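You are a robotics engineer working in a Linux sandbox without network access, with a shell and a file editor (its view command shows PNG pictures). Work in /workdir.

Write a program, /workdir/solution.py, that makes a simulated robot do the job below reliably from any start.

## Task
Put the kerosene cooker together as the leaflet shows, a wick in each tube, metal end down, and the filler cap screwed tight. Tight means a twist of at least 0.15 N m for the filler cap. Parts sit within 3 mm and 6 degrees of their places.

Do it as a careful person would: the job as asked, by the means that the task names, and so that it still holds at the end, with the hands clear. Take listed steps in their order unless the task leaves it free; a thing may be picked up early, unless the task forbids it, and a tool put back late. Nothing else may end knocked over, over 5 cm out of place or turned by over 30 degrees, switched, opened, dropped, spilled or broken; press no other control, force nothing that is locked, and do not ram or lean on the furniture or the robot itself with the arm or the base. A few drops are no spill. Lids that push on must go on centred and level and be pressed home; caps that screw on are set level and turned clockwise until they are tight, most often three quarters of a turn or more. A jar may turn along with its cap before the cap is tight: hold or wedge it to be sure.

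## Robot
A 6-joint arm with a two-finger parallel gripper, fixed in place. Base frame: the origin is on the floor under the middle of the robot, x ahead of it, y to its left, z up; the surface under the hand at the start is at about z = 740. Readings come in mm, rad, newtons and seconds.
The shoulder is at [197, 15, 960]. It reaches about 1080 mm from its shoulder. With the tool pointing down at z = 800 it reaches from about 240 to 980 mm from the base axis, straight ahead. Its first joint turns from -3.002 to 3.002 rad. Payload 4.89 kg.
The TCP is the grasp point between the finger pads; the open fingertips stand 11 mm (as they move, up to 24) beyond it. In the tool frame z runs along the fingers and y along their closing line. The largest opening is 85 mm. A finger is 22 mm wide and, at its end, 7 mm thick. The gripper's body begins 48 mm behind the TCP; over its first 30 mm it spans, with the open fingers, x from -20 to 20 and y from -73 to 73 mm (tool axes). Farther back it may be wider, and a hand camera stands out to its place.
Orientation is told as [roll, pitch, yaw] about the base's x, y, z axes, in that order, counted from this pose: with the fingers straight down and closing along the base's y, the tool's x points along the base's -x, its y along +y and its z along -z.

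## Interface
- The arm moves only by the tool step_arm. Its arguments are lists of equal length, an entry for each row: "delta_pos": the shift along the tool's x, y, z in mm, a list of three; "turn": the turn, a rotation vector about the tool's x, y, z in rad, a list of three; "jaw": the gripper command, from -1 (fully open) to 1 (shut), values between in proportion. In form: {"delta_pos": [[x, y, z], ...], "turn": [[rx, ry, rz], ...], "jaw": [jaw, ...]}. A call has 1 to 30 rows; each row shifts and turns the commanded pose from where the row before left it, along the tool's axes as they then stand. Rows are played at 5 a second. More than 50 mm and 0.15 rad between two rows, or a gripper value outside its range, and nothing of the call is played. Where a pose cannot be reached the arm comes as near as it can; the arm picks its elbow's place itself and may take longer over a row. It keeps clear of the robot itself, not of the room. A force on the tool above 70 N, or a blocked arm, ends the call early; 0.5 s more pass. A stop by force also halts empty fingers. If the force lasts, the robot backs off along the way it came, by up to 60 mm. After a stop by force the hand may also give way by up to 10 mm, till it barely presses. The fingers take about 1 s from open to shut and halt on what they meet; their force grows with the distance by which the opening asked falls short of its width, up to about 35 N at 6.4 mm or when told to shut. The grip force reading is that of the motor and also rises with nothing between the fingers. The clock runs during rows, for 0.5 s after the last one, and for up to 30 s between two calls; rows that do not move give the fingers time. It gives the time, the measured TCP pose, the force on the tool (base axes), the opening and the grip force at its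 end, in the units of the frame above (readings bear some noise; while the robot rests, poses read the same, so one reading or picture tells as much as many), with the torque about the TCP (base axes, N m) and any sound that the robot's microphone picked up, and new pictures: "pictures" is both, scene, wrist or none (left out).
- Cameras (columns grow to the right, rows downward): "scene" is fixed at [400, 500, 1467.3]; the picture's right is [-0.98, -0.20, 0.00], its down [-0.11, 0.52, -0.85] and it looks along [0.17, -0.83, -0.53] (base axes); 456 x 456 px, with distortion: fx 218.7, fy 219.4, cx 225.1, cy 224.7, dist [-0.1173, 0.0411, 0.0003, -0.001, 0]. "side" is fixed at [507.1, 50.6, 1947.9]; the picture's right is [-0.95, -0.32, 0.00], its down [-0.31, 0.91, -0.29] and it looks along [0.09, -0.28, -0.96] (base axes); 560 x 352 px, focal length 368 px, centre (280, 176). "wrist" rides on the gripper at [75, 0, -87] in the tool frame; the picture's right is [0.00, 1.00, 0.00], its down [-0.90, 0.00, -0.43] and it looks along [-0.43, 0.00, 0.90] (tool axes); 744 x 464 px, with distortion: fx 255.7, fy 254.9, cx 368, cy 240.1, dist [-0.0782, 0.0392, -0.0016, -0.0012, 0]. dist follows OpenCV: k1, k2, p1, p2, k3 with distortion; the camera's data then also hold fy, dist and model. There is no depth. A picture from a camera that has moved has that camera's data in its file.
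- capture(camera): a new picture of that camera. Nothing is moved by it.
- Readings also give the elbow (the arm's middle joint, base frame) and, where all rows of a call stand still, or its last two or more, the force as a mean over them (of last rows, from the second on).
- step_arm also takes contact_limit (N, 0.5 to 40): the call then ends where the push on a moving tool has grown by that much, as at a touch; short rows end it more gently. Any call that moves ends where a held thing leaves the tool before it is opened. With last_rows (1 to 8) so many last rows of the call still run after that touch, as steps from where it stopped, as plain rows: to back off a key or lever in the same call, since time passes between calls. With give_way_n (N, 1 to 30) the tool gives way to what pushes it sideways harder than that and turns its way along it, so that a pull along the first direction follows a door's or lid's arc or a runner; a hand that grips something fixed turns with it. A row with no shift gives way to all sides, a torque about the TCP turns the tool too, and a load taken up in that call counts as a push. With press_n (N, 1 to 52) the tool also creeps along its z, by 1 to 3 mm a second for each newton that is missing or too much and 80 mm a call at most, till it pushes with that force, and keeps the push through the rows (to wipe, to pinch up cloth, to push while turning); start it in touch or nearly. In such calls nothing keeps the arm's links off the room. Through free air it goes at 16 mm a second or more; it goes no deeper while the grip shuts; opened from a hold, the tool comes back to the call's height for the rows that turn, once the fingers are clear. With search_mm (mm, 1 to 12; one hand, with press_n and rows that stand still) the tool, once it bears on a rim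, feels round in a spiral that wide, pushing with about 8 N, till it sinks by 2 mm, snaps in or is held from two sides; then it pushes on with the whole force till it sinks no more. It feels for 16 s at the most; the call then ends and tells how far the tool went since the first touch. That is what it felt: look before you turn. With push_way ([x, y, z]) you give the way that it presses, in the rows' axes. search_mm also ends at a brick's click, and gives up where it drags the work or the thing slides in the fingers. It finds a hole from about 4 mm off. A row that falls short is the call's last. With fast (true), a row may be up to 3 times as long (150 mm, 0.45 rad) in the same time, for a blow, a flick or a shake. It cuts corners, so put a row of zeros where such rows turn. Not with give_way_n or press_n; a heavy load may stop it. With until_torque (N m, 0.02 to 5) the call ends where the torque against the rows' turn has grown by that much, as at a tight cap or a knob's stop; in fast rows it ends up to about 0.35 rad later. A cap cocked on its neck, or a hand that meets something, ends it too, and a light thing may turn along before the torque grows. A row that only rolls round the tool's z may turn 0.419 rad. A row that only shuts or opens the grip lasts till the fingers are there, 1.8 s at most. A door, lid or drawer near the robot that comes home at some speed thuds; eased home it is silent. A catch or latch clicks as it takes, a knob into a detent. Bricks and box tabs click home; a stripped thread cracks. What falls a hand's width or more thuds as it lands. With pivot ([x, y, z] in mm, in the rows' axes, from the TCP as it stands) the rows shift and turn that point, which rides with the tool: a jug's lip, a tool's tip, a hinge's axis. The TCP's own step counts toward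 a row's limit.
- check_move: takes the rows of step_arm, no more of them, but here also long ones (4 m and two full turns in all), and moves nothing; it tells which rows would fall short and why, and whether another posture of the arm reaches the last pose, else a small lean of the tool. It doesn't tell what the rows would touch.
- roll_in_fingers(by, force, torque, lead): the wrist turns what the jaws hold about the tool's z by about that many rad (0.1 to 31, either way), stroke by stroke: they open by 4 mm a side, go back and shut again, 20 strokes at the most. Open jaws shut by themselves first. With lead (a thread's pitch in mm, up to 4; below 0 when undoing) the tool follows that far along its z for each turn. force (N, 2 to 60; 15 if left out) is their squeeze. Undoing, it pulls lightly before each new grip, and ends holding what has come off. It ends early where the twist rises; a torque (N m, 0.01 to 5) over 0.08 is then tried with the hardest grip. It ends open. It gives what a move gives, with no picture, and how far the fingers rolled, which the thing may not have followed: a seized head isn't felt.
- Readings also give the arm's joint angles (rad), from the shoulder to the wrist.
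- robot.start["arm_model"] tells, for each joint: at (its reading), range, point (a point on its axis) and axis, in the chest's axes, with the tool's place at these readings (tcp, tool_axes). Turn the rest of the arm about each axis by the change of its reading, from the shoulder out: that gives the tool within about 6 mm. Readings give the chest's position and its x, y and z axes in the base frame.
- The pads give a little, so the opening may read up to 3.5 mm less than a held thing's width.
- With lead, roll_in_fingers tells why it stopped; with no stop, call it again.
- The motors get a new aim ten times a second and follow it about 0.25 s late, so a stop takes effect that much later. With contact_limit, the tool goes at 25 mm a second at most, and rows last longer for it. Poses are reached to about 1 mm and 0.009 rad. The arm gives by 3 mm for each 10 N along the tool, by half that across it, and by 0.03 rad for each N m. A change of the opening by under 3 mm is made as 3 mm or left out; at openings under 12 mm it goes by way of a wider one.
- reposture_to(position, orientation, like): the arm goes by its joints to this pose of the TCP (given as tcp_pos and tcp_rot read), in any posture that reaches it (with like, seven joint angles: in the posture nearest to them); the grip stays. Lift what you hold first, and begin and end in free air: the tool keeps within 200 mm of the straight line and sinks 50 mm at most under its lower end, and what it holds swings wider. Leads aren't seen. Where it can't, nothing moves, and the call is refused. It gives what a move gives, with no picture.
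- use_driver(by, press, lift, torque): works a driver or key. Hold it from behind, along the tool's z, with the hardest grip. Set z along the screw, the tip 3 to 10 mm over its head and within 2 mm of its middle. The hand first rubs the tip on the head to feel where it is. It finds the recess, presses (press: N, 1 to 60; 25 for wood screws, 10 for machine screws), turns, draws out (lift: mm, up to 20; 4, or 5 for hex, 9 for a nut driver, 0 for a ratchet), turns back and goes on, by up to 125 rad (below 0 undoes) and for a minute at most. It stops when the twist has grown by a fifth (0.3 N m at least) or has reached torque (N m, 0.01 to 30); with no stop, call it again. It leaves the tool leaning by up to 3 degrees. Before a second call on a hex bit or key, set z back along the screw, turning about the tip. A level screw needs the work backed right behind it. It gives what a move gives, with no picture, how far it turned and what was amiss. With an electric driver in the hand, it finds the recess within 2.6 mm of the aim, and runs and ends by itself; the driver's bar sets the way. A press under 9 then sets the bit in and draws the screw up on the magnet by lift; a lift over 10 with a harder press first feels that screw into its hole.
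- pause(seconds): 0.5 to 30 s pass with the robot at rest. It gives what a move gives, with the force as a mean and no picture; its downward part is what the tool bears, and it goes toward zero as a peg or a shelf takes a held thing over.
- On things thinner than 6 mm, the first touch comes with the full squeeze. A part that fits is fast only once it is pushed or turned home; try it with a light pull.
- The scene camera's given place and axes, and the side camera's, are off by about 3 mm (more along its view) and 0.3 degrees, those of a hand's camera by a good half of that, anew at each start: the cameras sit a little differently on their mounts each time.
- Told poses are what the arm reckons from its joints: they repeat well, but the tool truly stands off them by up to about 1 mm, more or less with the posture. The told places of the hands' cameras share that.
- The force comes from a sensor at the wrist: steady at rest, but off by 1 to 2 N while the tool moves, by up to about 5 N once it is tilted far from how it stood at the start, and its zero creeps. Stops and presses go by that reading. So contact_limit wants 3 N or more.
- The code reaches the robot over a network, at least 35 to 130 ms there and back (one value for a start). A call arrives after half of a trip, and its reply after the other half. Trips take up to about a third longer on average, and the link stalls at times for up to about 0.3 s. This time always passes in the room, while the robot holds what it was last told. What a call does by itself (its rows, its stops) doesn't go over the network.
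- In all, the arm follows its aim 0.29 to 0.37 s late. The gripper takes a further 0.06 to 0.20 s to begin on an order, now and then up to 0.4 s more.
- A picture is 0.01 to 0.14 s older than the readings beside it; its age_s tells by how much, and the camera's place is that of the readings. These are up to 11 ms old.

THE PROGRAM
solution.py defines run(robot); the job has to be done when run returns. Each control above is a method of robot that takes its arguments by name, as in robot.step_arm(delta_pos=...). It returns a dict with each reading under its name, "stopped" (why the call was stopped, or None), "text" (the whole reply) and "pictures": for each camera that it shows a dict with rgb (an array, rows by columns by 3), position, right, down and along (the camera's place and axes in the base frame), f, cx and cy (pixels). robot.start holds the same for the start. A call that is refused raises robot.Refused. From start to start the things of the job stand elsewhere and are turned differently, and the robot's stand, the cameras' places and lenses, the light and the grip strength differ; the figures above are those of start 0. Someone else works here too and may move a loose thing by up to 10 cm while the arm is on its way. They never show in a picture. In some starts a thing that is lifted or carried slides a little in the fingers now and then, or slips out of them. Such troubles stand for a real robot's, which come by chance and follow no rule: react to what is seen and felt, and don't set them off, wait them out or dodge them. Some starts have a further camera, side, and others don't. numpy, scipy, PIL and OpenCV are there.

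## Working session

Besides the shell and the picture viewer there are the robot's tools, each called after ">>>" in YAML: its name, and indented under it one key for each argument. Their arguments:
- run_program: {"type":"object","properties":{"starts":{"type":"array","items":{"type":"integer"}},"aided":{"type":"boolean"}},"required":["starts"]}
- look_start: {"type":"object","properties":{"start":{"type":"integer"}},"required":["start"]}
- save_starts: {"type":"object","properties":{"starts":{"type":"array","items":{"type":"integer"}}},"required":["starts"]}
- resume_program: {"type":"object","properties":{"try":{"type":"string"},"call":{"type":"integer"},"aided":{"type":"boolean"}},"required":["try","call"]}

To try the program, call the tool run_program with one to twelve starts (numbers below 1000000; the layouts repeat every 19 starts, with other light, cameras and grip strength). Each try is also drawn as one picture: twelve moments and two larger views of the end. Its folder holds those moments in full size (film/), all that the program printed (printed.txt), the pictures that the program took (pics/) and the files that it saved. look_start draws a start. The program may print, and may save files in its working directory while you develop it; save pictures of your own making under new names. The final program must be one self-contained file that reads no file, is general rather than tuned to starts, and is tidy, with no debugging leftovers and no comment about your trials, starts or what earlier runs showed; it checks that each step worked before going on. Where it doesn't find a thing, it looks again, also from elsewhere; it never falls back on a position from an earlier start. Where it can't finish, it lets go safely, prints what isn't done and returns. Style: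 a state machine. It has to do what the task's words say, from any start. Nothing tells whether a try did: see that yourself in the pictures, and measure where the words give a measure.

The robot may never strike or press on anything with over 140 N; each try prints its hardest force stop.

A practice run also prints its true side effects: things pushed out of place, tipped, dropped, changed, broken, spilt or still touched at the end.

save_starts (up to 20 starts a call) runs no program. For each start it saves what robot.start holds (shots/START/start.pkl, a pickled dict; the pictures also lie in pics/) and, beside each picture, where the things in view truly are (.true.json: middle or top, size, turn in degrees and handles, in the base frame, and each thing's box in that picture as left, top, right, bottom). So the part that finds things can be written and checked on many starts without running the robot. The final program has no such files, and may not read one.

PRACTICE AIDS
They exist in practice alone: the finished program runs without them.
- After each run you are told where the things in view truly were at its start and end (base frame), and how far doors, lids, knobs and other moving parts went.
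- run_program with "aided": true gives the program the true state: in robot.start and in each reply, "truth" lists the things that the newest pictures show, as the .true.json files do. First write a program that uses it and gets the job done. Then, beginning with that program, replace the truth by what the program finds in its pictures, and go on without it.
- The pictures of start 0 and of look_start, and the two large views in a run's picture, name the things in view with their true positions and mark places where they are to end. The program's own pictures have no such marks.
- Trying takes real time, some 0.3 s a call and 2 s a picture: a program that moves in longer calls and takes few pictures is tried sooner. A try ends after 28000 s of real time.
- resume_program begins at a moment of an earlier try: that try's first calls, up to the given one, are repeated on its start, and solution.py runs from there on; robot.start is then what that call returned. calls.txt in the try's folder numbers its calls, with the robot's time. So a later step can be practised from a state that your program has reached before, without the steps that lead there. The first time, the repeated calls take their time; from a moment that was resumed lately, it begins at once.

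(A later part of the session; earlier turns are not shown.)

```bash
cd /workdir && cat src/g_job.py
```

```text
# ---------------------------------------------------------------- the job

SWEEPS = [[(540, b, 0) for b in (-65, -40, -15, 10)] + [(800, b, 0) for b in (10, -10, -30, -50)],
          [(760, b, 1.2) for b in (-80, -55, -30, -5, 20, 45)]
          + [(480, b, -1.2) for b in (45, 15, -15, -45, -75)]]
SWEEP_HEIGHT = 330.0
IN_HAND_SLACK = (2.0, 0.5, 0.6, 0.04, 0.015, 0.02)
SLIDES_ACROSS = np.array([(x, y, 0) for x in np.arange(-12, 12.1, 0.5) for y in np.arange(-2, 2.1, 0.8)])
SLIDES_ALONG = np.array([(x, y, z) for x in (-1, 0, 1) for y in np.arange(-2, 2.1, 0.8)
                         for z in np.arange(-13, 13.1, 0.5) if abs(z) > 3.9])
NUDGES = [(0, 0), (0, 0), (0, 0), (3, 0), (-3, 0), (0, 2), (0, -2)]
CAP_PITCH, CAP_TORQUE, CAP_SINKS = 2.3, 0.35, 4.5
MOST_SETBACKS = 16


class Job:
    """The state machine: each state is a method that returns the next one."""

    def __init__(self, robot):
        self.arm = Arm(robot)
        self.bench = Bench(self.arm)
        self.mount = Pose()             # the camera's true place in the frame of its told one
        self.views, self.sweeps = [], 0
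        self.to_do = list(LEAFLET_ORDER)
        self.part = self.seat = None    # the part in hand or next, and its place on the tank
        self.grip = self.held = None    # the tool in the part's frame; the part in the tool's
        self.rest = None                # where the part can be set down
        self.turning = False            # whether the grip is one to stand a fallen part up
        self.tight = False
        self.wanted, self.leads, self.searches = None, [], 0
        self.stuck = []                 # what there is no way to draw nearer
        self.setbacks = self.misses = 0
        self.trouble = None

    def run(self):
        state = self.survey
        while state:
            try:
                state = state()
            except self.arm.robot.Refused as refusal:
                state = self.setback(f"a move was refused ({refusal})", self.resume)

    # -- moving and looking

    def look(self):
        if self.held:
            self.part.pose = self.arm.pose * self.held
        return View(self.arm.picture(), self.mount, self.arm.pose, self.arm.width)

    def travel(self, goal):
        """Goes over everything to goal and feels its way down; False if it was stopped."""
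        arm, bench = self.arm, self.bench
        cloud, load = hand_points(max(arm.width, arm.opening)), self.part if self.held else None
        if self.held:
            cloud = np.vstack([cloud, self.held.at(self.part.kind.points())])
        z = max(bench.safe_height(pose, cloud, load) for pose in (arm.aim, goal))
        rise, (low, top) = bench.way_up(arm.aim, z), bench.way_up(goal, z)
        pace = 25 if load and load.kind is RING else 40
        way = [*rise, *map(bench.within_reach, arm.line(rise[1], top, pace - 1, 0.125)[:-1]), top]
        if top.p[2] < goal.p[2] + 2:
            return arm.move(*way[:-1], goal, step=pace, rest=2)
        return arm.move(*way, step=pace) and arm.move(low, goal, step=12, rest=2, contact_limit=10)

    def look_from(self, place, height, yaw):
        """A picture from that height over a place, or from as much higher as things demand."""
        bench, lean = self.bench, -np.arcsin(self.arm.pose.R[2, 0]) if self.held else 0.0
        goal = Pose([*place[:2], TABLE + height], pointing(yaw, lean))
        if self.held:
            cloud = self.held.at(self.part.kind.points())
            goal.p[2] = max(goal.p[2], bench.safe_height(goal, cloud, self.part))
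        while bench.gaps([bench.within_reach(goal)], hand_points(self.arm.width), self.part).min() < 15:
            goal.p[2] += 15
        self.travel(bench.within_reach(goal))
        return self.look()

    def look_around(self, place, height=300):
        return [self.look_from(place, height, self.arm.outward(place) + roll) for roll in (-1.5, 0, 1.5)]

    def sweep(self, stations):
        return [self.look_from(self.arm.hub + radius * heading(np.radians(degrees)), SWEEP_HEIGHT,
                               np.radians(degrees) + roll) for radius, degrees, roll in stations]

    def chart(self, views, places, margin):
        return Chart(views, np.min(places, 0) - margin, np.max(places, 0) + margin)

    def lost_hold(self):
        return self.held is not None and (self.arm.let_slip or self.arm.width < self.part.kind.width * 0.4)

    def setback(self, trouble, state):
        """Goes on with state after something went wrong, unless too much has."""
        self.log("!! " + trouble)
        self.trouble, self.setbacks = trouble, self.setbacks + 1
        return state if self.setbacks <= MOST_SETBACKS else self.give_up

    def out_of_reach(self, thing):
        self.wanted = thing
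        slides = thing.kind in (RING, TANK) and thing.on_table and thing not in self.stuck
        return self.setback(f"the {thing.kind.name} is out of reach", self.draw_in if slides else self.give_up)

    def seek(self, thing, *leads):
        """The state that starts a search for a thing, at the leads first."""
        self.wanted, self.leads, self.searches = thing, list(leads), 0
        return self.inspect

    def tank_moved(self):
        return self.setback("the tank was not where it was seen", self.seek(self.bench.tank))

    def interrupted(self):
        """The state after a move that did not come to its end."""
        if self.lost_hold():
            return self.setback(f"the {self.part.kind.name} slipped out", self.recover)
        return self.setback("the hand met something", self.seek(self.bench.tank))

    def resume(self):
        """The state to go on with after a search."""
        if self.held:
            return self.interrupted() if self.lost_hold() else self.set_down if self.turning else self.carry
        if self.part and self.part.base is self.bench.tank:
            return self.check
        return self.choose if self.bench.ground is not None else self.survey

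    # -- taking stock

    def survey(self):
        """Sweeps over the table, a new way each time, and finds the tank."""
        if self.sweeps == len(SWEEPS):
            return self.give_up
        if not self.views:
            self.arm.move(*self.bench.way_up(self.arm.aim, TABLE + SWEEP_HEIGHT))
        self.views += self.sweep(SWEEPS[self.sweeps])
        self.sweeps += 1
        if self.bench.tank:
            return self.take_stock
        pose = self.chart(self.views, [v.tool.p for v in self.views], 350).find(Thing(TANK), [])
        if not pose:
            return self.setback("the tank was not found", self.survey)
        self.bench.tank = Thing(TANK, pose)
        self.bench.things.append(self.bench.tank)
        return self.calibrate

    def calibrate(self):
        """Measures the tank, and how the camera sits on its mount, from five sides."""
        tank, middle = self.bench.tank, self.arm.outward(self.bench.tank.pose.p)
        views = [self.look_from(tank.pose.p, height, middle + roll)
                 for height, roll in ((270, 1.57), (270, -1.57), (200, -1.7), (200, 0), (200, 1.7))]
        changes = shifts(6, 1)
        pose = tank.pose.shifted(changes[scan(views, tank, tank.pose, changes).argmax()])
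        fit = Fit(views, tank, pose, (5, 5, 0, 0.002, 0.002, 0.05), (), (6, 4, 3, 2, 1.5, 1.5),
                  mount=self.mount, mount_slack=(3, 3, 3, 0.004, 0.004, 0.004))
        self.log("calibrate", fit=fit, thing=tank)
        if min(Fit([view], tank, fit.pose, (0.3,) * 3 + (0,) * 3, (), (1.5,)).quality for view in views) < 0.25:
            pose = self.chart(self.look_around(tank.pose.p), [tank.pose.p], 260).find(tank, [])
            tank.place(pose or tank.pose)
            return self.setback("the tank was not where it was seen", self.calibrate)
        self.mount = fit.mount
        tank.place(upright(fit.pose.p, fit.pose.yaw))
        for view in self.views:
            view.camera = view.told * self.mount
        return self.take_stock

    def take_stock(self):
        """Finds the parts and holders in the pictures of the sweeps."""
        bench = self.bench
        chart = self.chart(self.views, [v.tool.p for v in self.views], 350)
        missing = []
        for kind in [k for k in PLAINEST_FIRST if all(t.kind is not k for t in bench.things)]:
            thing = Thing(kind)
            stored, places = STORES.get(kind, (None, []))
            for place in places:
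                Thing(stored).put_on(thing, place)
            pose = chart.find(thing, bench.things)
            if pose:
                thing.place(pose)
                bench.things += [thing] + thing.riders
                self.log("found " + kind.name, at=pose.p)
            else:
                missing.append(kind.name)
        if missing:
            return self.setback(f"the {' and the '.join(missing)} could not be found", self.survey)
        bench.mark_ground()
        self.views, self.setbacks = [], 0
        return self.choose

    # -- taking a part

    def choose(self):
        """Picks the next part, its seat and a grip that suits both."""
        if not self.to_do:
            return self.finish
        kind, bench, hub = self.to_do[0], self.bench, self.arm.hub
        taken = [t.seat.p for t in bench.tank.riders if t.kind is kind]
        free = [s for s in kind.seats if all(apart(s.p, p) > 10 for p in taken)]
        self.seat = max(free, key=lambda s: apart(bench.tank.pose.at(s.p), hub))
        self.part = min(bench.loose(kind), key=lambda t: (t.base is not None, apart(t.pose.p, hub)))
        self.turning = self.part.pose.tumbled
        if self.turning:
            return self.setback(f"the {kind.name} has fallen over", self.plan_turn)
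        if kind is RING or (kind is LEG and not taken):
            ring = bench.loose(RING)[0]
            if ring.on_table and ring not in self.stuck and not bench.handy(ring):
                return self.out_of_reach(ring)
        cost, pose, self.grip = bench.choose_grip(self.part, self.seat)
        if np.isinf(cost) or (kind is CAP and not bench.over_neck()):
            return self.out_of_reach(bench.tank if pose else self.part)
        self.part.pose = pose
        self.log("choose " + kind.name, cost=cost, lean=np.arccos(-self.grip.R[2, 2]), roll=self.arm.posture(self.part.pose * self.grip).roll)
        return self.approach

    def plan_turn(self):
        way = self.bench.way_to_turn(self.part)
        if not way:
            return self.give_up
        self.part.pose, self.grip, self.rest = way
        self.log("choose turn", cost=self.bench.cost, lean=-np.arcsin((way[0] * way[1]).R[2, 0]), tilts=np.degrees([way[0].tilt, way[2].tilt]), rest=way[2].p)
        return self.approach

    def stood_off(self, tool):
        """The tool's pose before it goes for a grip, and after it has let go."""
        if self.turning:
            return tool * Pose(-STANDOFF * Z)
        return tool.shifted(hover_over(self.part.kind, self.grip) * self.part.pose.R[:, 2])

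    def approach(self):
        self.arm.opening = self.part.kind.opening
        return self.locate if self.travel(self.stood_off(self.part.pose * self.grip)) else self.interrupted()

    def locate(self):
        """Measures the part from right before the fingers."""
        part, kind = self.part, self.part.kind
        fit = fit_on_table([self.look()], part, part.pose, self.bench.others(part), shifts(7, 0.7))
        self.log("locate", fit=fit, thing=part)
        if fit.quality < (0.25 if self.turning else 0.35):
            return self.setback(f"the {kind.name} was not where it was seen", self.seek(part.base or part))
        part.pose = fit.pose
        return self.grasp

    def grasp(self):
        arm, part, kind = self.arm, self.part, self.part.kind
        goal = part.pose * self.grip
        over = self.stood_off(goal)
        arm.move(over)
        arm.settle(over, tip_reach(kind.width) * Z)
        arm.feel(goal.p - over.p, 5)
        self.log("down", err=arm.pose.p - goal.p)
        if (kind is RING and part.on_table) or (self.turning and kind in (WICK, LEG)):
            # So little of it stands over the table that the fingertips have to touch that first.
            arm.feel(-9 * Z, 3, step=1)
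            self.log("table")
            arm.move(arm.aim.shifted(Z))
        elif kind is RING:
            arm.feel(-4 * part.pose.R[:, 2], 3, step=1)
        if kind is RING:
            arm.grip(kind.width - 8)
        if np.linalg.norm(arm.pose.p - goal.p) < 6 and arm.width > kind.width - 4:
            arm.grip(0)
        self.log("shut")
        if not max(kind.width - (10 if self.turning else 4), 1) < arm.width < kind.width + 4:
            arm.grip(kind.opening)
            arm.move(over)
            return self.setback(f"the fingers missed the {kind.name}", self.seek(part.base or part))
        self.held = arm.pose.inv() * part.pose
        self.held.p[1] = self.grip.inv().p[1]
        self.rest, self.misses = self.rest if self.turning else part.pose, 0
        part.take_off()
        return self.resume if arm.move(arm.aim.shifted(24 * Z), step=8) else self.interrupted()

    # -- setting it in

    def over_seat(self, height):
        """The tool's pose with the held part that high over its seat."""
        return (self.bench.tank.pose * self.seat).shifted(height * Z) * self.held.inv()

    def off_seat(self):
        """Where the held part is, seen from its seat."""
        return (self.bench.tank.pose * self.seat).inv() * self.arm.pose * self.held

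    def carry(self):
        arm, bench, kind = self.arm, self.bench, self.part.kind
        seats = spun(self.seat, kind)
        costs = bench.seat_costs(self.part, seats, self.held)
        if np.isinf(costs.min()) or (kind is CAP and not bench.over_neck()):
            return self.setback(f"the {kind.name} cannot be set in with this grip", self.set_down)
        self.seat = seats[np.argmin(costs)]
        low = self.over_seat(kind.entry + 14)
        goal = bench.way_up(low, self.over_seat(bench.hover(self.part, self.seat)).p[2])[0]
        self.log("carry", cost=min(costs), roll=arm.posture(goal).roll)
        return self.aim if self.travel(goal) and not self.lost_hold() else self.interrupted()

    def measure_hold(self, view):
        """Finds how the part sits in the fingers; it is left as it was if it hardly shows."""
        part, tool, others = self.part, self.arm.pose, self.bench.others(self.part)
        pads = tool * Pose((tip_reach(part.kind.width) - 6) * Z)
        reaches = (5, 3, 2, 1.5) if part.kind in (OUTER, SHIELD) else (3, 2, 1.5)

        starts = [np.zeros(3)]
        # On wicks and legs a slide along the fingers only shows by touch.
        for slides in [SLIDES_ACROSS] + [SLIDES_ALONG] * (part.kind not in (WICK, LEG)):
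            evidence = scan([view], part, part.pose, slides @ tool.R.T, others)
            for _ in range(3):
                starts.append(slides[evidence.argmax()])
                evidence[np.linalg.norm(slides - starts[-1], axis=1) < 3] = -1

        def merit(fit):
            slide = np.abs((fit.pose.p - part.pose.p) @ tool.R)
            return fit.quality - 0.06 * (slide[0] > 3) - 0.1 * (slide[2] > 3)

        fit = max((Fit([view], part, part.pose.shifted(tool.R @ start), IN_HAND_SLACK, others, reaches, pads)
                   for start in starts), key=merit)
        self.log("in hand", fit=fit, thing=part, frame=tool)
        if fit.quality > 0.3 and fit.spread[0] < 1.2:
            part.pose, self.held = fit.pose, tool.inv() * fit.pose

    def measure_tank(self, view):
        """Measures the tank anew; False if it is not there."""
        tank, others = self.bench.tank, self.bench.others(self.bench.tank)
        changes = shifts(4, 1)
        evidence = scan([view], tank, tank.pose, changes, others)
        start = tank.pose.shifted(changes[np.argmax(evidence - 0.01 * np.linalg.norm(changes, axis=1))])
        fit = Fit([view], tank, start, (1.5, 1.5, 0, 0, 0, 0.01), others, (3, 2, 1.5))
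        self.log("tank", fit=fit, thing=tank)
        if fit.quality > 0.25:
            tank.place(fit.pose)
        return fit.quality > 0.25

    def aim(self):
        """Brings the part right over its seat, by pictures that show both."""
        arm, kind = self.arm, self.part.kind
        for _ in range(3):
            view = self.look()
            self.measure_hold(view)
            if not self.measure_tank(view):
                return self.tank_moved()
            goal = self.over_seat(kind.entry + 5) * Pose([*NUDGES[self.misses], 0])
            far = np.linalg.norm(goal.p - arm.pose.p) > 3
            level = Pose([*goal.p[:2], arm.aim.p[2]], goal.R)
            if far and not arm.move(level, goal, step=12, contact_limit=8):
                break
            if not arm.settle(goal, self.held.p) or not far:
                break
        return self.interrupted() if self.lost_hold() else self.insert

    def insert(self):
        """Lowers the part by feel, harder if it sticks, and after a miss with a search."""
        arm, kind = self.arm, self.part.kind
        for limit in (4, 8):
            if self.off_seat().p[2] > min(kind.guided, 5) and not self.lost_hold():
                arm.feel(-(self.off_seat().p[2] + 8) * Z, limit, step=2.5)
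                self.log("lowered", off=self.off_seat().p)
        stuck = self.off_seat().p[2] > kind.guided and not self.lost_hold()
        if stuck and (kind in (OUTER, SHIELD) or self.misses in (1, 3, 4)):
            arm.feel_round()
            self.log("searched", off=self.off_seat().p, text=str(arm.stopped))
        return self.interrupted() if self.lost_hold() else self.confirm

    def confirm(self):
        """Makes sure, before letting go, that the part is down in its seat and not beside it."""
        kind = self.part.kind
        if kind not in (STRAINER, WICK):
            view = self.look()
            self.measure_hold(view)
            self.measure_tank(view)
        off = self.off_seat()
        self.log("confirm", off=off.p, tilt=np.degrees(off.tilt))
        if off.p[2] > kind.guided:
            if kind in (STRAINER, WICK, LEG) and 3 < abs(kind.entry - off.p[2]) < 13:
                # It stands on the mouth of its hole, which tells how far it has slid along the fingers.
                self.held = self.held.shifted((kind.entry - off.p[2]) * self.arm.pose.R[2])
            return self.setback(f"the {kind.name} did not go in", self.withdraw)
        if self.misses < 3 and (np.hypot(*off.p[:2]) > 4 + off.p[2] / 5 or off.tilt > 0.06):
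            return self.setback(f"the {kind.name} did not sit straight", self.withdraw)
        return self.release

    def withdraw(self):
        self.misses += 1
        rise = max(self.part.kind.entry + 14 - self.off_seat().p[2], 8)
        if not self.arm.move(self.arm.aim.shifted(rise * Z), step=8, rest=2):
            return self.interrupted()
        return self.aim if self.misses < len(NUDGES) else self.set_down

    def release(self):
        arm, kind = self.arm, self.part.kind
        arm.grip(kind.release)
        self.held = None
        self.part.put_on(self.bench.tank, self.seat)
        self.back_off()
        return self.check

    def back_off(self):
        goal = self.stood_off(self.arm.aim)
        self.arm.move(goal if self.turning else self.bench.way_up(self.arm.aim, goal.p[2])[0], step=20, rest=2)

    def seated(self, views):
        part = self.part
        slack = (1.5, 1.5, 0.6, 0.015, 0.015, 0.03 * (part.kind.turns < ROUND))
        fit = Fit(views, part, part.pose, slack, self.bench.others(part), (3, 2, 1.5))
        self.log("check", fit=fit, thing=part)
        return fit.quality > 0.24 and sits_at(fit.pose, part.pose)

    def check(self):
        """Looks at the part that was let go, from more sides if there is doubt."""
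        part, kind, views = self.part, self.part.kind, [self.look()]
        self.measure_tank(views[0])
        if not self.seated(views):
            views = self.look_around(part.pose.p, part.pose.p[2] + kind.height + 60 - TABLE)
            if not self.measure_tank(views[1]):
                return self.tank_moved()
            if not self.seated(views):
                return self.setback(f"the {kind.name} is not in its place", self.retake)
        return self.tick_off

    def tick_off(self):
        if self.part.kind is CAP and not self.tight:
            return self.screw
        self.to_do.pop(0)
        self.part, self.setbacks = None, 0
        return self.choose

    def screw(self):
        """Turns the cap about the neck's axis until the twist rises."""
        arm, tool, rolled = self.arm, self.bench.over_neck(), 0.0
        arm.opening = CAP.release
        if not tool:
            return self.out_of_reach(self.bench.tank)
        if not arm.move(self.bench.way_up(tool, arm.aim.p[2])[0], tool.shifted(22 * Z)):
            return self.interrupted()
        if not self.measure_tank(self.look()):
            return self.tank_moved()
        tool = self.bench.over_neck() or tool
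        arm.feel(tool.p - arm.aim.p, 5)
        arm.settle(tool, tip_reach(CAP.width) * Z)
        while rolled < 30 and not (arm.stopped and rolled):
            rolled += arm.roll(by=16, force=20, torque=CAP_TORQUE, lead=CAP_PITCH) + 0.01
            self.log("rolled", rolled=rolled, text=str(arm.stopped))
        twisted = "torque asked" in arm.stopped
        self.tight = twisted and rolled > CAP_SINKS / CAP_PITCH * np.pi
        if twisted and not self.tight:
            arm.roll(by=-rolled - 3, force=20, lead=-CAP_PITCH)
        arm.grip(CAP.release)
        self.back_off()
        if not self.tight:
            return self.setback("the filler cap did not get tight", self.retake)
        self.part.take_off()
        self.part.put_on(self.bench.tank, self.seat.shifted(-CAP_SINKS * Z))
        return self.check

    # -- when something is amiss

    def search(self):
        """Looks for the wanted thing round its last place, and the next times all over the table."""
        thing, kind, others = self.wanted, self.wanted.kind, self.bench.others(self.wanted)
        if self.searches > len(SWEEPS):
            self.trouble = f"the {kind.name} could not be found"
            return self.give_up
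        if self.searches:
            views = self.sweep(SWEEPS[self.searches - 1])
            chart = self.chart(views, [v.tool.p for v in views], 350)
        else:
            chart = self.chart(self.look_around(thing.middle), [thing.middle], 200 + kind.radius)
        self.searches += 1
        leads = chart.leads(thing, others, (0.0,) + kind.tumbles)
        self.log("found leads", likeness=[l for l, _ in leads], tilts=[np.degrees(p.tilt) for _, p in leads])
        self.leads = [pose for likeness, pose in leads[:4] if likeness > kind.likeness / (4 if kind.tumbles else 1)]
        return self.inspect

    def inspect(self):
        """Follows the next lead; a part that may have fallen over gets a close look."""
        thing, kind = self.wanted, self.wanted.kind
        if not self.leads:
            return self.search
        thing.place(self.leads.pop(0))
        if kind.tumbles:
            top = thing.pose.at(kind.points())[:, 2].max()
            views = self.look_around(thing.middle, top + 45 - TABLE)
            fit = how_it_lies(views, thing, thing.pose, self.bench.others(thing))
            self.log("inspect " + " ".join("%.0f:%.2f(%.1f)" % (np.degrees(f.pose.tilt), f.quality, f.vote) for f in thing.fits), fit=fit, thing=thing)
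            if fit.quality < 0.35:
                return self.inspect
            thing.place(fit.pose)
        self.log("found " + kind.name, at=thing.pose.p)
        return self.resume

    def draw_in(self):
        """Slides the top ring or the tank nearer to the robot."""
        arm, thing = self.arm, self.wanted
        way, play = self.bench.way_to_draw(thing), HOOK_PLAY * (thing.kind is RING)
        if not way:
            self.stuck.append(thing)
            return self.resume
        pull, tool, opening = way
        arm.opening = opening
        if self.travel(tool):
            if thing.kind is TANK:
                arm.grip(0)
            arm.move(tool.shifted(pull + play * unit(pull)), step=5, contact_limit=25)
            self.log("drawn in", pull=pull)
            arm.grip(opening)
            arm.move(arm.aim.shifted(-play / 2 * unit(pull)))
            thing.place(thing.pose.shifted(pull))
        return self.seek(thing)

    def retake(self):
        """Finds a part that was let go or dropped about its seat, so that it can be taken again."""
        part, kind = self.part, self.part.kind
        views = self.look_around(part.pose.p, part.pose.p[2] + kind.height + 80 - TABLE)
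        fit = fit_perched(views, part, part.pose, self.bench.others(part), 20 + kind.radius / 2)
        self.log("retake", fit=fit, thing=part)
        if fit.quality > 0.15 and sits_at(fit.pose, part.pose):
            return self.tick_off
        part.take_off()
        if fit.quality < 0.3:
            return self.seek(part)
        part.pose = fit.pose
        return self.choose

    def recover(self):
        """Looks for a part that slipped out of the fingers, first where it would have dropped."""
        part, tank = self.part, self.bench.tank
        part.pose, self.held = self.arm.pose * self.held, None
        self.arm.grip(part.kind.opening)
        if not self.turning and apart(part.pose.p, tank.pose.at(self.seat.p)) < 12 + part.kind.radius / 2:
            part.put_on(tank, self.seat)
            return self.retake
        return self.seek(part, self.rest) if apart(part.pose.p, self.rest.p) < 12 else self.seek(part)

    def set_down(self):
        """Sets the held part down: turned if it had fallen over, else where it was taken."""
        self.lower_to_rest()
        return self.interrupted() if self.held else self.seek(self.part, self.rest)

    def lower_to_rest(self):
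        arm = self.arm
        if not self.travel(self.rest.shifted(26 * Z) * self.held.inv()):
            return
        self.measure_hold(self.look())
        over = self.rest.shifted(26 * Z) * self.held.inv()
        arm.move(over)
        arm.settle(over, self.held.p)
        arm.feel(-40 * Z, step=2.5)
        self.log("set down", by=arm.pose.p - over.p)
        if arm.pose.p[2] > over.p[2] - 16 and not self.turning:
            arm.feel_round()
        if not self.lost_hold():
            self.part.pose, self.held = self.rest, None
            arm.grip(self.part.kind.opening)
            self.back_off()

    def give_up(self):
        if self.held and not self.lost_hold():
            self.lower_to_rest()
        return self.finish

    def finish(self):
        arm, bench = self.arm, self.bench
        arm.move(*bench.way_up(arm.aim, max(bench.top(bench.things) + 100, TABLE + SWEEP_HEIGHT)))
        if self.to_do:
            print(f"Stopped: {self.trouble}. Not put in: {', '.join(kind.name for kind in self.to_do)}.")
        else:
            print("The cooker is put together and its filler cap is tight.")


def run(robot):
    Job(robot).run()
```

```bash
cd /workdir && cat src/e_bench.py
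```

```text
# ---------------------------------------------------------------- the bench and moves over it

WRIST_RADIUS = 55.0
STANDOFF = 45.0     # from this far off, a leaning hand goes for a fallen part along its fingers
AWKWARD = 100.0     # the cost of a grip from which the wrist may brush a leg
HOOK_PLAY = 8.0


def spun(pose, kind):
    """The poses in which a part looks the same as in this one."""
    return [pose * upright(np.zeros(3), 2 * np.pi * k / kind.turns) for k in range(kind.turns)]


def sits_at(pose, place):
    """Whether a part at this pose is in its place."""
    off = place.inv() * pose
    return np.linalg.norm(off.p) < 3 and off.tilt < 0.05


def hover_over(kind, grip):
    """How far the hand stands over its grip while it looks at the part."""
    return kind.height + 20 - grip.at(tip_reach(kind.width) * Z)[2]


class Bench:
    """Where everything stands, and the choice of grips and ways that keep clear of it."""

    def __init__(self, arm):
        self.arm, self.things, self.tank = arm, [], None
        self.ground = None      # the outline of where things stood: there the table is sure to be

    def mark_ground(self):
        points = np.vstack([t.pose.at(t.kind.points()) for t in self.things])
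        self.ground = cv2.convexHull(points[:, :2].astype(np.float32))

    def on_ground(self, place):
        return cv2.pointPolygonTest(self.ground, tuple(place[:2]), True) > 30

    def others(self, thing):
        return [t for t in self.things if t is not thing and t.base is not thing]

    def loose(self, kind):
        return [t for t in self.things if t.kind is kind and t.base is not self.tank]

    def top(self, things):
        return max([t.pose.p[2] + t.kind.height for t in things] + [TABLE])

    def hover(self, part, seat):
        """The height over its seat at which a part is clear of all that the tank carries."""
        top = self.top([self.tank] + self.tank.riders)
        return max(part.kind.entry + 14, top + 10 - self.tank.pose.at(seat.p)[2])

    def gaps(self, tools, cloud, without):
        """For each tool pose, the distance of the cloud and the wrist from each thing."""
        points = np.array([tool.at(cloud) for tool in tools])
        wrists = np.array([self.arm.posture(tool).wrist for tool in tools])
        gaps = [np.minimum((points[..., 2] + 12 * (cloud[:, 2] > -30)).min(1),
                           wrists[..., 2].min(1) - WRIST_RADIUS) - TABLE]
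        for thing in self.others(without):
            near = apart(points, thing.pose.p) < thing.kind.radius + 45 + 160 * thing.pose.tilt
            hand = np.full(near.shape, 45.0)
            hand[near] = from_drums(thing.pose.local(points[near]), thing.kind.drums)
            wrist = from_drums(thing.pose.local(wrists), thing.kind.drums) - WRIST_RADIUS
            gaps.append(np.minimum(hand.min(1), wrist.min(1)))
        return np.array(gaps).T

    def costs(self, tools, part, held, opening, least_rise):
        """How awkward each tool pose is, and the way up from it with the part in hand."""
        costs, hand = np.full(len(tools), np.inf), hand_points(opening)
        able = [k for k, tool in enumerate(tools)
                if self.arm.reaches(tool) and self.arm.reaches(tool.shifted(least_rise * Z))]
        if able:
            load = np.vstack([hand, held.at(part.kind.points())])
            gaps = self.gaps([tools[k] for k in able], hand, part)
            gaps = np.minimum(gaps, self.gaps([tools[k].shifted(least_rise * Z) for k in able], hand, part))
            ways = [self.way_up(tools[k], self.safe_height(tools[k], load, part)) for k in able]
            for share in (0.15, 0.4, 0.7):
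                poses = [low.shifted(share * (top.p - low.p)) for low, top in ways]
                gaps = np.minimum(gaps, self.gaps(poses, load, part))
            rolls = np.array([self.arm.posture(tools[k]).roll for k in able])
            costs[able] = (np.maximum(20 - gaps, 0) ** 2).sum(1) + 6 * rolls ** 2
        return costs

    def seat_costs(self, part, seats, held):
        """How awkward it is to set a held part into each of these seats (tank frame)."""
        kind = part.kind
        tools = [self.tank.pose * seat * held.inv() for seat in seats]
        costs = self.costs(tools, part, held, kind.release, kind.entry + 14)
        if kind is LEG:
            mouth = self.tank.pose.at(seats[0].p + (kind.entry + 1) * Z) + 12 * heading(np.arange(6.0))
            for k, tool in enumerate(tools):
                eye = tool.at(CAMERA_IN_TOOL) + kind.entry * Z
                costs[k] += 100 * any(in_drums(t.pose.local(eye), t.pose.local(mouth), t.kind.drums).any()
                                      for t in self.others(part))
        return costs

    def choose_grip(self, part, seat):
        """The grip that best suits both places, as (cost, the part's pose for it, grip).

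        Where there is none, the pose only tells whether the part itself is within reach.
        """
        kind, best = part.kind, (np.inf, None, None)
        poses, seats = spun(part.pose, kind), spun(seat, kind)
        for lean, grip in kind.grips():
            if 100 * abs(lean) < best[0]:
                take = self.costs([pose * grip for pose in poses], part, grip.inv(), kind.opening,
                                  hover_over(kind, grip))
                cost = 100 * abs(lean) + take.min() + self.seat_costs(part, seats, grip.inv()).min()
                if cost < best[0] or (best[1] is None and take.min() < np.inf):
                    best = cost, poses[take.argmin()], grip
        return best

    def free_places(self, part, count=5):
        """Some places on the table with much room round them, at a handy distance."""
        places = np.array([p for p in [*self.arm.hub[:2], TABLE] + shifts(850, 25) if self.on_ground(p)])
        merit = np.min([apart(places, t.middle) - t.kind.radius for t in self.others(part)], axis=0)
        merit -= 0.2 * np.abs(apart(places, self.arm.hub) - 620)
        for _ in range(count):
            place = places[merit.argmax()]
            merit[apart(places, place) < 80] = -np.inf
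            yield place

    def turning_costs(self, part, poses, grip):
        """How awkward it is to come and go along the fingers to a grip on a part at these poses."""
        hand, costs = hand_points(part.kind.opening), np.full(len(poses), np.inf)
        for k, pose in enumerate(poses):
            tools = [pose * grip * Pose(-back * Z) for back in (0, STANDOFF)]
            if all(self.arm.reaches(tool.shifted(20 * Z)) for tool in tools):
                gaps = self.gaps(tools + [tools[1].shifted(rise * Z) for rise in (40, 90)], hand, part).min(0)
                if gaps.min() > 1:
                    costs[k] = (np.maximum(20 - gaps, 0) ** 2).sum() + 6 * self.arm.posture(tools[0]).roll ** 2
        return costs

    def way_to_turn(self, part):
        """The next step in standing a fallen part up: its pose for it, the grip, and its pose after."""
        kind, tilt, yaws = part.kind, part.pose.tilt, np.arange(8) * np.pi / 4
        poses = [kind.resting(tilt, part.middle, yaw) for yaw in yaws] if tilt > 2.5 else [part.pose]
        places, best = list(self.free_places(part)), (np.inf, None)
        for grip, new_tilt in kind.turning_grips(tilt):
            take = self.turning_costs(part, poses, grip) + 900 * (new_tilt == tilt)
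            if take.min() < best[0]:
                rests = [kind.resting(new_tilt, place, yaw) for place in places for yaw in yaws]
                put = take.min() + self.turning_costs(part, rests, grip)
                if new_tilt:
                    put += np.min([self.turning_costs(part, rests, again) + 400 * (last == new_tilt)
                                   for again, last in kind.turning_grips(new_tilt) if last < tilt], axis=0)
                if put.min() < best[0]:
                    best = put.min(), (poses[take.argmin()], grip, rests[put.argmin()])
        self.cost = best[0]
        return best[1]

    def over_neck(self):
        """The upright tool that turns the cap, with its last joint wound back; None if out of reach."""
        place = self.tank.pose * CAP.seats[0].shifted(1.5 * Z)
        tools = [pose * next(CAP.grips())[1] for pose in spun(place, CAP)]
        tool = min(tools, key=lambda t: abs(self.arm.posture(t).roll + 2.7))
        return tool if self.arm.reaches(tool.shifted(25 * Z)) else None

    def handy(self, thing):
        """Whether the tank, or the top ring once the legs are in, stands well within reach."""
        if thing is self.tank:
            return apart(thing.pose.p, self.arm.hub) < self.arm.length + self.arm.wrist_link - 125
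        later = Bench(self.arm)
        later.tank = self.tank
        later.things = ([t for t in self.others(thing) if t.kind is not LEG]
                        + [Thing(LEG, self.tank.pose * seat) for seat in LEG.seats])
        return later.choose_grip(thing, RING.seats[0])[0] < AWKWARD

    def pulls(self, thing):
        """Shifts toward the robot, shortest first, that keep a thing among the others but clear of them."""
        inward = bearing(self.arm.hub - thing.pose.p)
        points = np.vstack([t.pose.at(t.kind.points()) for t in self.others(thing)])
        for length in (25, 45, 70, 100, 130):
            for aside in (0, 0.3, -0.3, 0.6, -0.6, 0.9, -0.9, 1.2, -1.2):
                pull = length * heading(inward + aside)
                gaps = [apart(points, thing.pose.p + k * pull).min() - thing.kind.radius for k in (0, 0.5, 1)]
                if min(gaps[1:]) > min(gaps[0] - 1, 12) and self.on_ground(thing.pose.p + pull):
                    yield pull

    def hooks(self, thing, pull):
        """Tool poses and openings with one finger behind the ring's rim, or both round a socket of the tank."""
        if thing is self.tank:
            tips = max(thing.pose.at(SOCKETS), key=lambda p: p @ pull) - 10 * Z
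            for lean in (0, 0.25, 0.5):
                axes = pointing(bearing(thing.pose.p - tips), lean)
                yield Pose(tips - axes[:, 2] * tip_reach(20), axes), 40
        else:
            for opening, side in product((FULL_OPENING, 55, 28), (-1, 1)):
                tips = thing.pose.p + (113 - HOOK_PLAY + opening / 2) * unit(pull) + 10 * Z
                yield Pose(tips + tip_reach(opening) * Z, pointing(bearing(pull) + side * np.pi / 2)), opening

    def way_to_draw(self, thing):
        """The shortest pull that makes a thing handy, with the tool's pose and opening; or None."""
        start = thing.pose
        for pull in self.pulls(thing):
            hooks = [(tool, opening) for tool, opening in self.hooks(thing, pull)
                     if self.arm.reaches(tool.shifted(20 * Z))
                     and self.gaps([tool, tool.shifted(pull)], hand_points(opening), thing).min() > 4]
            thing.place(start.shifted(0.8 * pull))
            helps = hooks and self.handy(thing)
            thing.place(start)
            if helps:
                return (pull, *hooks[0])
        return None

    def safe_height(self, tool, cloud, without):
        """The tool's height at which the cloud passes over everything."""
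        return self.top(self.others(without)) + 25 - (cloud @ tool.R.T)[:, 2].min()

    def within_reach(self, tool):
        """The tool pose, drawn in toward the robot as far as the arm's length demands."""
        inward = -heading(bearing(tool.p - self.arm.hub))
        for _ in range(30):
            excess = self.arm.posture(tool).span - (self.arm.length - 9)
            if excess <= 0:
                break
            tool = tool.shifted((excess + 1) * inward)
        return tool

    def way_up(self, tool, z):
        """Two waypoints from a tool pose to the height z: straight up, then inward if need be."""
        low, top = tool, Pose([*tool.p[:2], max(z, tool.p[2])], tool.R)
        if self.arm.reaches(top, roll_spare=0):
            return top, top
        for rise in (64, 64, 64, 32, 16, 8, 4):
            if self.arm.reaches(low.shifted(rise * Z), roll_spare=0):
                low = low.shifted(rise * Z)
        return low, self.within_reach(top)
```

```bash
cd /workdir && cat src/c_vision.py src/f_search.py
```

```text
# ---------------------------------------------------------------- fitting outlines to pictures

# How the colour changes across an edge, going outward; ANY takes a change of any kind.
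ANY = np.zeros(3)
LIGHTER = np.full(3, 1 / 3)
REDDER = np.array([0.8, -0.8, 0.0])
YELLOWER = np.array([0.5, 0.5, -1.0])
PALER = np.array([-0.3, -0.3, 1.0])


class View:
    """A picture, its camera, and the hand as it stood in it."""

    def __init__(self, picture, mount, tool, opening):
        self.rgb = np.asarray(picture["rgb"], np.float32)
        axes = np.array([picture["right"], picture["down"], picture["along"]], float).T
        self.told = Pose(picture["position"], turn(turn_vector(axes)))
        self.camera = self.told * mount
        self.focal = np.array([picture["f"], picture.get("fy", picture["f"])])
        self.centre = np.array([picture["cx"], picture["cy"]])
        self.lens = np.array(picture.get("dist", np.zeros(5)), float)
        self.tool, self.opening = tool, opening
        self._smoothed = {}

    def pixel(self, q):
        """Where points given in the camera's frame appear."""
        depth = np.maximum(q[..., 2], 1.0)
        x, y = np.clip(q[..., 0] / depth, -3, 3), np.clip(q[..., 1] / depth, -3, 3)
        k1, k2, p1, p2, k3 = self.lens
        r2 = x * x + y * y
        gain = 1 + r2 * (k1 + r2 * (k2 + r2 * k3))
        return np.stack([x * gain + 2 * p1 * x * y + p2 * (r2 + 2 * x * x),
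                         y * gain + 2 * p2 * x * y + p1 * (r2 + 2 * y * y)], -1) * self.focal + self.centre

    def project(self, points):
        return self.pixel(self.camera.local(points))

    def sees(self, points, blockers=()):
        """Whether points are in the picture and hidden neither by the hand nor by blockers."""
        uv = self.project(points)
        size = np.array(self.rgb.shape[1::-1])
        clear = np.all((uv > 4) & (uv < size - 5), axis=-1)
        boxes = [(low - 1, high + 1) for low, high in hand_boxes(self.opening)]
        clear &= ~in_boxes(self.tool.local(self.camera.p), self.tool.local(points), boxes)
        for thing in blockers:
            clear &= ~in_drums(thing.pose.local(self.camera.p), thing.pose.local(points), thing.kind.drums)
        return clear

    def free_pixels(self):
        """1 where the picture shows something else than the hand, 0 elsewhere."""
        free = np.pad(np.ones(np.subtract(self.rgb.shape[:2], 8), np.uint8), 4)
        for low, high in hand_boxes(self.opening)[:-1]:
            cloud = np.stack(np.meshgrid(*np.linspace(low - 2, high + 2, 4).T), -1).reshape(-1, 3)
            uv = np.clip(self.project(self.tool.at(cloud)), -2000, 2000).astype(np.int32)
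            cv2.fillConvexPoly(free, cv2.convexHull(uv), 0)
        return free

    def colours(self, uv, blur=0.6):
        if blur not in self._smoothed:
            self._smoothed[blur] = cv2.GaussianBlur(self.rgb, (0, 0), blur)
        flat = uv.reshape(-1, 2).astype(np.float32)
        grid = np.pad(flat, ((0, -len(flat) % 512), (0, 0))).reshape(-1, 512, 2)
        values = cv2.remap(self._smoothed[blur], grid, None, cv2.INTER_LINEAR,
                           borderMode=cv2.BORDER_REPLICATE)
        return values.reshape(-1, 3)[:len(flat)].reshape(uv.shape[:-1] + (3,))

    def shades(self, points, blockers):
        """The colours of the points that are in sight; none unless most of them are."""
        seen = self.sees(points, blockers)
        return self.colours(self.project(points), 1.0)[seen & (seen.mean() > 0.6)]


class Sketch:
    """Collects the edges of a part that show from one eye point, in the part's frame."""

    def __init__(self, eye):
        self.eye = eye
        self.pieces = []

    def add(self, points, along, outward, tint, side=0):
        """side 1 keeps the edges of faces turned to the eye, -1 those of faces turned away."""
        rows = np.stack(np.broadcast_arrays(points, along, outward, tint), axis=1)
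        facing = ((self.eye - rows[:, 0]) * rows[:, 2]).sum(1)
        self.pieces.append(rows[side * facing >= 0])

    def rim(self, radius, z, tint, side=0, at=(0, 0, 0), count=18):
        angles = np.linspace(0, 2 * np.pi, int(np.clip(radius * 2.5, count, 120)), endpoint=False)
        out = heading(angles)
        self.add(np.add(at, z * Z) + radius * out, heading(angles + np.pi / 2), out, tint, side)

    def flanks(self, radius, bottom, top, tint, at=(0, 0, 0)):
        distance = apart(self.eye, at)
        if distance > radius + 12:
            heights = np.linspace(bottom, top, int(max(3, (top - bottom) / 3)))[:, None] * Z
            for sign in (-1, 1):
                out = heading(bearing(self.eye - at) + sign * np.arccos(radius / distance))
                self.add(heights + at + radius * out, Z, out, tint)

    def cylinder(self, radius, bottom, top, tint):
        """A cylinder about the axis, from whatever side."""
        self.flanks(radius, bottom + 1, top - 1, tint)
        angles = np.linspace(0, 2 * np.pi, int(np.clip(radius * 2.5, 18, 120)), endpoint=False)
        out, along = heading(angles), heading(angles + np.pi / 2)
        for z, end in ((bottom, -Z), (top, Z)):
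            sight = self.eye - z * Z - radius * out
            side_shows, end_shows = (sight * out).sum(1) > 0, sight @ end > 0
            for edge, change in ((side_shows ^ end_shows, tint), (side_shows & end_shows, ANY)):
                self.add(z * Z + radius * out[edge], along[edge], out[edge] + end, change)

    def line(self, start, end, outward, tint, side=0):
        count = int(max(3, np.linalg.norm(end - start) / 2.5))
        self.add(np.linspace(start, end, count), unit(end - start), outward, tint, side)


class Edges:
    """The visible edge points of a thing at a pose, as one view shows them."""

    def __init__(self, view, thing, pose, blockers=()):
        rows = thing.edges(pose, view.camera.p)
        rows = rows[view.sees(pose.at(rows[:, 0]), blockers)]
        self.view, self.local, self.tint = view, rows[:, 0], rows[:, 3]
        self.points = pose.at(self.local)
        self.uv = view.project(self.points)
        along, outward = (view.project(pose.at(self.local + 0.1 * rows[:, k])) - self.uv for k in (1, 2))
        self.along = unit(along + 1e-12)
        self.normal = self.along[:, ::-1] * [1, -1]
        self.normal *= np.where((outward * self.normal).sum(1) < 0, -1, 1)[:, None]

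    def contrast(self, change):
        """Colour changes (..., point, rgb) weighed by what each edge should show."""
        return np.where(self.tint.any(axis=1), (change * self.tint).sum(-1),
                        np.linalg.norm(change, axis=-1) / 1.7)

    def search(self, reach):
        """Offset (pixels, along the normal) and weight of the best edge near each point."""
        steps = np.arange(-reach - 1, reach + 1.01, 0.5)
        uv = self.uv + steps[:, None, None] * self.normal
        profile = sum(self.view.colours(uv + k * self.along) for k in (-0.8, 0, 0.8)) / 3
        slope, places = self.contrast(profile[2:] - profile[:-2]), steps[1:-1]
        peak = (slope[1:-1] >= slope[:-2]) & (slope[1:-1] >= slope[2:])
        nearness = np.exp(-0.5 * (places[1:-1, None] / reach) ** 2)
        best = np.argmax(peak * slope[1:-1] * nearness, axis=0)
        index = np.arange(len(best))
        a, b, c = (slope[best + k, index] for k in range(3))
        offset = places[best + 1] + 0.25 * np.clip((a - c) / np.minimum(a - 2 * b + c, -1e-6), -2, 2)
        return offset, peak[best, index] * np.clip((b - 2) / 8, 0, 1)

    def slopes(self):
        """Change of each point's offset with its place in the camera's frame."""
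        q = self.view.camera.local(self.points)
        return q, np.stack([((self.view.pixel(q + 0.01 * e) - self.uv) * self.normal).sum(1) / 0.01
                            for e in (X, Y, Z)], axis=1)


def scan(views, thing, pose, changes, blockers=(), blur=1.0):
    """Edge evidence, from 0 to 1, for a thing at pose shifted by each of changes."""
    total, count = np.zeros(len(changes)), 0
    for view in views:
        edges = Edges(view, thing, pose, blockers)
        if len(edges.uv):
            uv = view.project(edges.points + changes[:, None])
            across = edges.normal * max(1.0, blur)
            contrast = edges.contrast(view.colours(uv + across, blur) - view.colours(uv - across, blur))
            total += (contrast / (np.abs(contrast) + 12)).sum(1)
            count += len(edges.uv)
    return total / max(count, 8)


def shifts(radius, step, a=X, b=Y):
    line = np.arange(-(radius // step), radius // step + 1) * step
    i, j = (g.ravel() for g in np.meshgrid(line, line))
    keep = np.hypot(i, j) <= radius + 1e-6
    return i[keep, None] * a + j[keep, None] * b


class Fit:
    """Fits a thing's pose, and if asked the camera's mount, to the edges in some views.

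    slack is how far the pose may be off, as shifts along and turns about the axes of
    the frame about (the thing's own if left out).
    """

    def __init__(self, views, thing, pose, slack, blockers=(), reaches=(4, 3, 2, 1.5),
                 about=None, mount=None, mount_slack=(0,) * 6):
        about = about or pose
        self.pose, self.mount, self.quality, self.count = pose, mount, 0.0, 0
        self.spread = np.array(slack, float)
        prior = 1 / np.maximum(np.concatenate([slack, mount_slack]), 1e-6) ** 2
        change = np.zeros(12)
        for reach in reaches:
            rows, offsets, weights = [], [], []
            for view in views:
                edges = Edges(view, thing, self.pose, blockers)
                if len(edges.uv):
                    q, by_camera = edges.slopes()
                    by_part = by_camera @ view.camera.R.T @ about.R
                    rows.append(np.hstack([by_part, np.cross(about.local(edges.points), by_part),
                                           -by_camera, -np.cross(q, by_camera)]))
                    offset, weight = edges.search(reach)
                    offsets.append(offset)
                    weights.append(weight)
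            if not rows:
                return
            rows, offsets, weights = np.vstack(rows), np.concatenate(offsets), np.concatenate(weights)
            step = np.zeros(12)
            for _ in range(6):
                trust = weights / (1 + ((offsets - rows @ step) / (0.35 * reach)) ** 2)
                normal = (rows.T * trust) @ rows + np.diag(prior)
                step = np.linalg.solve(normal, (rows.T * trust) @ offsets - prior * change)
            change += step
            moved = about * Pose(change[:3], turn(change[3:6])) * about.inv() * pose
            self.pose = Pose(moved.p, turn(turn_vector(moved.R)))
            if mount is not None:
                self.mount = mount * Pose(change[6:9], turn(change[9:]))
                for view in views:
                    view.camera = view.told * self.mount
        self.count = len(weights)
        agreeing = weights * (np.abs(offsets - rows @ step) < 0.9)
        self.quality = agreeing.sum() / max(self.count, 20 * len(views))
        self.spread = np.sqrt(np.diag(np.linalg.inv(normal)))[:6]


# ---------------------------------------------------------------- searching the table

CELL = 2.0


class Chart:
    """The edges that several views show, laid out on level planes over a patch of table."""

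    def __init__(self, views, low, high):
        self.views = views
        self.free = [view.free_pixels() for view in views]
        axes = [a + CELL * np.arange(np.ceil((b - a) / CELL / 8) * 8) for a, b in zip(low[:2], high)]
        self.cells = np.stack(np.meshgrid(*axes, [TABLE]), -1)[:, :, 0]

    def _slopes(self, z):
        """For each view, the colour's slope in each cell, as x + iy, and the view's weight there."""
        size = self.cells.shape[1::-1]
        knots = cv2.resize(self.cells, (size[0] // 4, size[1] // 4)) + z * Z
        for view, free in zip(self.views, self.free):
            uv = cv2.resize(view.project(knots).astype(np.float32), size)
            steep = unit(view.camera.p - knots)[..., 2].astype(np.float32)
            weight = cv2.resize(steep ** 4, size) * cv2.remap(free, uv, None, cv2.INTER_NEAREST)
            left, top, width, height = cv2.boundingRect(np.uint8(weight > 0.02))
            if width:
                patch = np.s_[top:top + height, left:left + width]
                rgb = cv2.GaussianBlur(view.colours(uv[patch]), (0, 0), 0.8)
                dx, dy = (cv2.Sobel(rgb, -1, k, 1 - k, scale=0.25) for k in (1, 0))
                yield patch, dx + 1j * dy, weight[patch]

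    def _fields(self, keys):
        """Edge strength and direction for each (height, tint); for ANY the angle is doubled."""
        fields = {key: np.zeros(self.cells.shape[:2], np.complex64) for key in keys}
        for z in {z for z, _ in fields}:
            tints = [tint for height, tint in fields if height == z]
            weights = np.full(self.cells.shape[:2], 0.4, np.float32)
            for patch, slope, weight in self._slopes(z):
                weights[patch] += weight
                for tint in tints:
                    if any(tint):
                        tinted = slope @ np.float32(tint)
                        edge = tinted / (np.abs(tinted) + 8)
                    else:
                        edge = (slope ** 2).sum(-1) / ((np.abs(slope) ** 2).sum(-1) + 200)
                    fields[z, tint][patch] += weight * edge
            for tint in tints:
                fields[z, tint] /= weights
        return fields

    def _evidence(self, thing, tilt, yaws):
        """For each yaw, a map of how well the edges agree with the thing resting in each cell."""
        rest = thing.kind.resting(tilt, np.zeros(3), 0.0).shifted(-TABLE * Z)
        rows = thing.edges(rest, 1e5 * Z)
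        rows[:, :3] = rows[:, :3] @ rest.R.T
        rows[:, 0] += rest.p
        rows = rows[np.abs(rows[:, 1, 2]) < 0.7]
        points, along, out = (rows[:, k, 0] + 1j * rows[:, k, 1] for k in range(3))
        normals = 1j * along / np.abs(along) * np.sign((out / along).imag)
        keys = [(3 * round(row[0, 2] / 3), tuple(row[3])) for row in rows]
        fields = self._fields(keys)
        for yaw in yaws:
            places, outward = points * np.exp(1j * yaw), normals * np.exp(1j * yaw)
            half = int(np.abs(places).max() / CELL) + 2
            i, j = (np.round(part / CELL).astype(int) + half for part in (places.imag, places.real))
            total = 0
            for (z, tint), field in fields.items():
                these = np.array([key == (z, tint) for key in keys])
                kernel = np.zeros((2 * half + 1,) * 2, np.complex64)
                np.add.at(kernel, (i[these], j[these]), outward[these] ** (1 if any(tint) else 2))
                for part in (np.real, np.imag):
                    total += cv2.filter2D(part(field).copy(), -1, part(kernel).copy(),
                                          borderType=cv2.BORDER_CONSTANT)
            yield yaw, total / len(rows)

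    def candidates(self, thing, tilt, others, count=2):
        """The likeliest poses of a thing in the room that the others leave."""
        kind, yaws = thing.kind, [0.0]
        if kind.oblong or 0 < tilt < np.pi:
            yaws = np.arange(0, np.pi * (1 if kind.oblong else 2), 0.09 if kind.oblong else 9 / max(kind.height, 36))
        best, best_yaw = np.full(self.cells.shape[:2], -1.0), np.zeros(self.cells.shape[:2])
        for yaw, evidence in self._evidence(thing, tilt, yaws):
            best_yaw[evidence > best] = yaw
            best = np.maximum(best, evidence)
        footing = min(kind.drums[0][1], kind.height / 2) if tilt else kind.drums[0][1]
        for other in others:
            for at, radius, bottom, _, bore in other.kind.drums:
                if bottom == 0 and (footing > 20 or other.kind not in (RING, GRATE)):
                    best[apart(self.cells, other.pose.at([*at, 0])) < radius + max(footing - 8, 0)] = -1
        for _ in range(count):
            peak = np.unravel_index(best.argmax(), best.shape)
            yield best[peak], kind.resting(tilt, self.cells[peak], best_yaw[peak])
            best[apart(self.cells, self.cells[peak]) < 20] = -1

    def leads(self, thing, others, tilts=(0.0,)):
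        """Pairs of likeness and pose for the places where the thing may be, the likeliest first."""
        fits = [(evidence, self._refine(thing, pose, others))
                for tilt in tilts for evidence, pose in self.candidates(thing, tilt, others)]
        leads, middle = [], thing.kind.height / 2 * Z
        for evidence, fit in sorted(fits, key=lambda pair: -pair[0] * pair[1].quality):
            if all(apart(fit.pose.at(middle), pose.at(middle)) > 15 for _, pose in leads):
                leads.append((evidence * fit.quality, fit.pose))
        return leads

    def find(self, thing, others):
        """The upright thing's pose, or None if nothing on the patch looks enough like it."""
        likeness, pose = self.leads(thing, others)[0]
        return pose if likeness > thing.kind.likeness else None

    def _refine(self, thing, pose, others):
        kind = thing.kind
        middle = pose.at(kind.height / 2 * Z)
        views = sorted(self.views, key=lambda v: apart(v.camera.p, middle) + 400 * ~v.sees(middle))[:4]
        if kind.turns < ROUND and not kind.oblong:
            pose = best_turn(views[:3], thing, pose)
        return fit_on_table(views, thing, pose, others, shifts(5, 1))


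def fit_on_table(views, thing, pose, others, changes):
    """Fits a thing that rests near a pose, shifted by one of changes and perhaps turned a little."""
    kind = thing.kind
    pose = pose.shifted(changes[scan(views, thing, pose, changes, others).argmax()])
    turns = kind.turns < ROUND or abs(pose.R[2, 2]) < 0.5
    about, sway = (Pose(pose.at(kind.height / 2 * Z)), 0.0) if pose.tumbled else (pose, kind.sway)
    return Fit(views, thing, pose, (3, 3, 0, sway, sway, 0.05 * turns), others, (3, 2, 1.5), about)


def how_it_lies(views, thing, lead, others):
    """The best fit among all the ways in which a part can rest at about the place of a lead."""
    kind, middle = thing.kind, lead.at(thing.kind.height / 2 * Z)
    changes = shifts(26, 1.5)
    fits = [fit_on_table(views, thing, lead, others, shifts(6, 1))]
    for tilt in (0.0,) + kind.tumbles:
        yaws = [0.0]
        if 0 < tilt < np.pi:
            yaw = max(np.arange(0, 2 * np.pi, 0.2) + lead.yaw, key=lambda yaw: scan(
                views, thing, kind.resting(tilt, middle, yaw), changes[::3], others, blur=2.0).max())
            yaws = [yaw, yaw + np.pi]
        fits += [fit_on_table(views, thing, kind.resting(tilt, middle, yaw), others, changes) for yaw in yaws]

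    def merit(fit):
        votes = [v for view in views for v in kind.ends(view, kind, fit.pose, others)] if kind.ends else []
        fit.vote = np.clip(votes or 0, -1, 1).mean()
        return fit.quality * (1 + 0.6 * np.clip(votes or 0, -1, 1).mean()) + 0.03 * (fit is fits[0])

    thing.fits = fits
    return max(fits, key=merit)


def fit_perched(views, thing, pose, others, span):
    """Fits a part that rests on other things, perhaps aslant, within span of a pose."""
    kind = thing.kind
    step = 1.5 + kind.radius / 40
    changes = np.vstack([shifts(span, step) + z * Z for z in np.arange(-2, min(kind.entry, 45) + 12, 1.5 * step)])
    starts = []
    for slant in shifts(0.24, 0.12):
        start = Pose(pose.p, turn(slant) @ pose.R)
        evidence = np.concatenate([scan(views, thing, start, some, others, blur=step)
                                   for some in np.array_split(changes, len(changes) // 1000 + 1)])
        starts.append((evidence.max(), start.shifted(changes[evidence.argmax()])))
    fits = []
    for _, start in sorted(starts, key=lambda pair: -pair[0])[:4]:
        start = Fit(views, thing, start, (4, 4, 4, 0.1, 0.1, 0), others, (9, 6, 4, 3)).pose
        if kind.turns < ROUND:
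            start = best_turn(views, thing, start)
        fits.append(Fit(views, thing, start, (2, 2, 2, 0.05, 0.05, 0.05 * (kind.turns < ROUND)), others))
    return max(fits, key=lambda fit: fit.quality)


def best_turn(views, thing, pose):
    """The pose, turned about its axis to agree best with the views."""
    half = np.pi / thing.kind.turns
    poses = [pose * upright(np.zeros(3), yaw) for yaw in np.arange(-half, half, 0.05)]
    return max(poses, key=lambda p: scan(views, thing, p, shifts(2, 2)).max())
```

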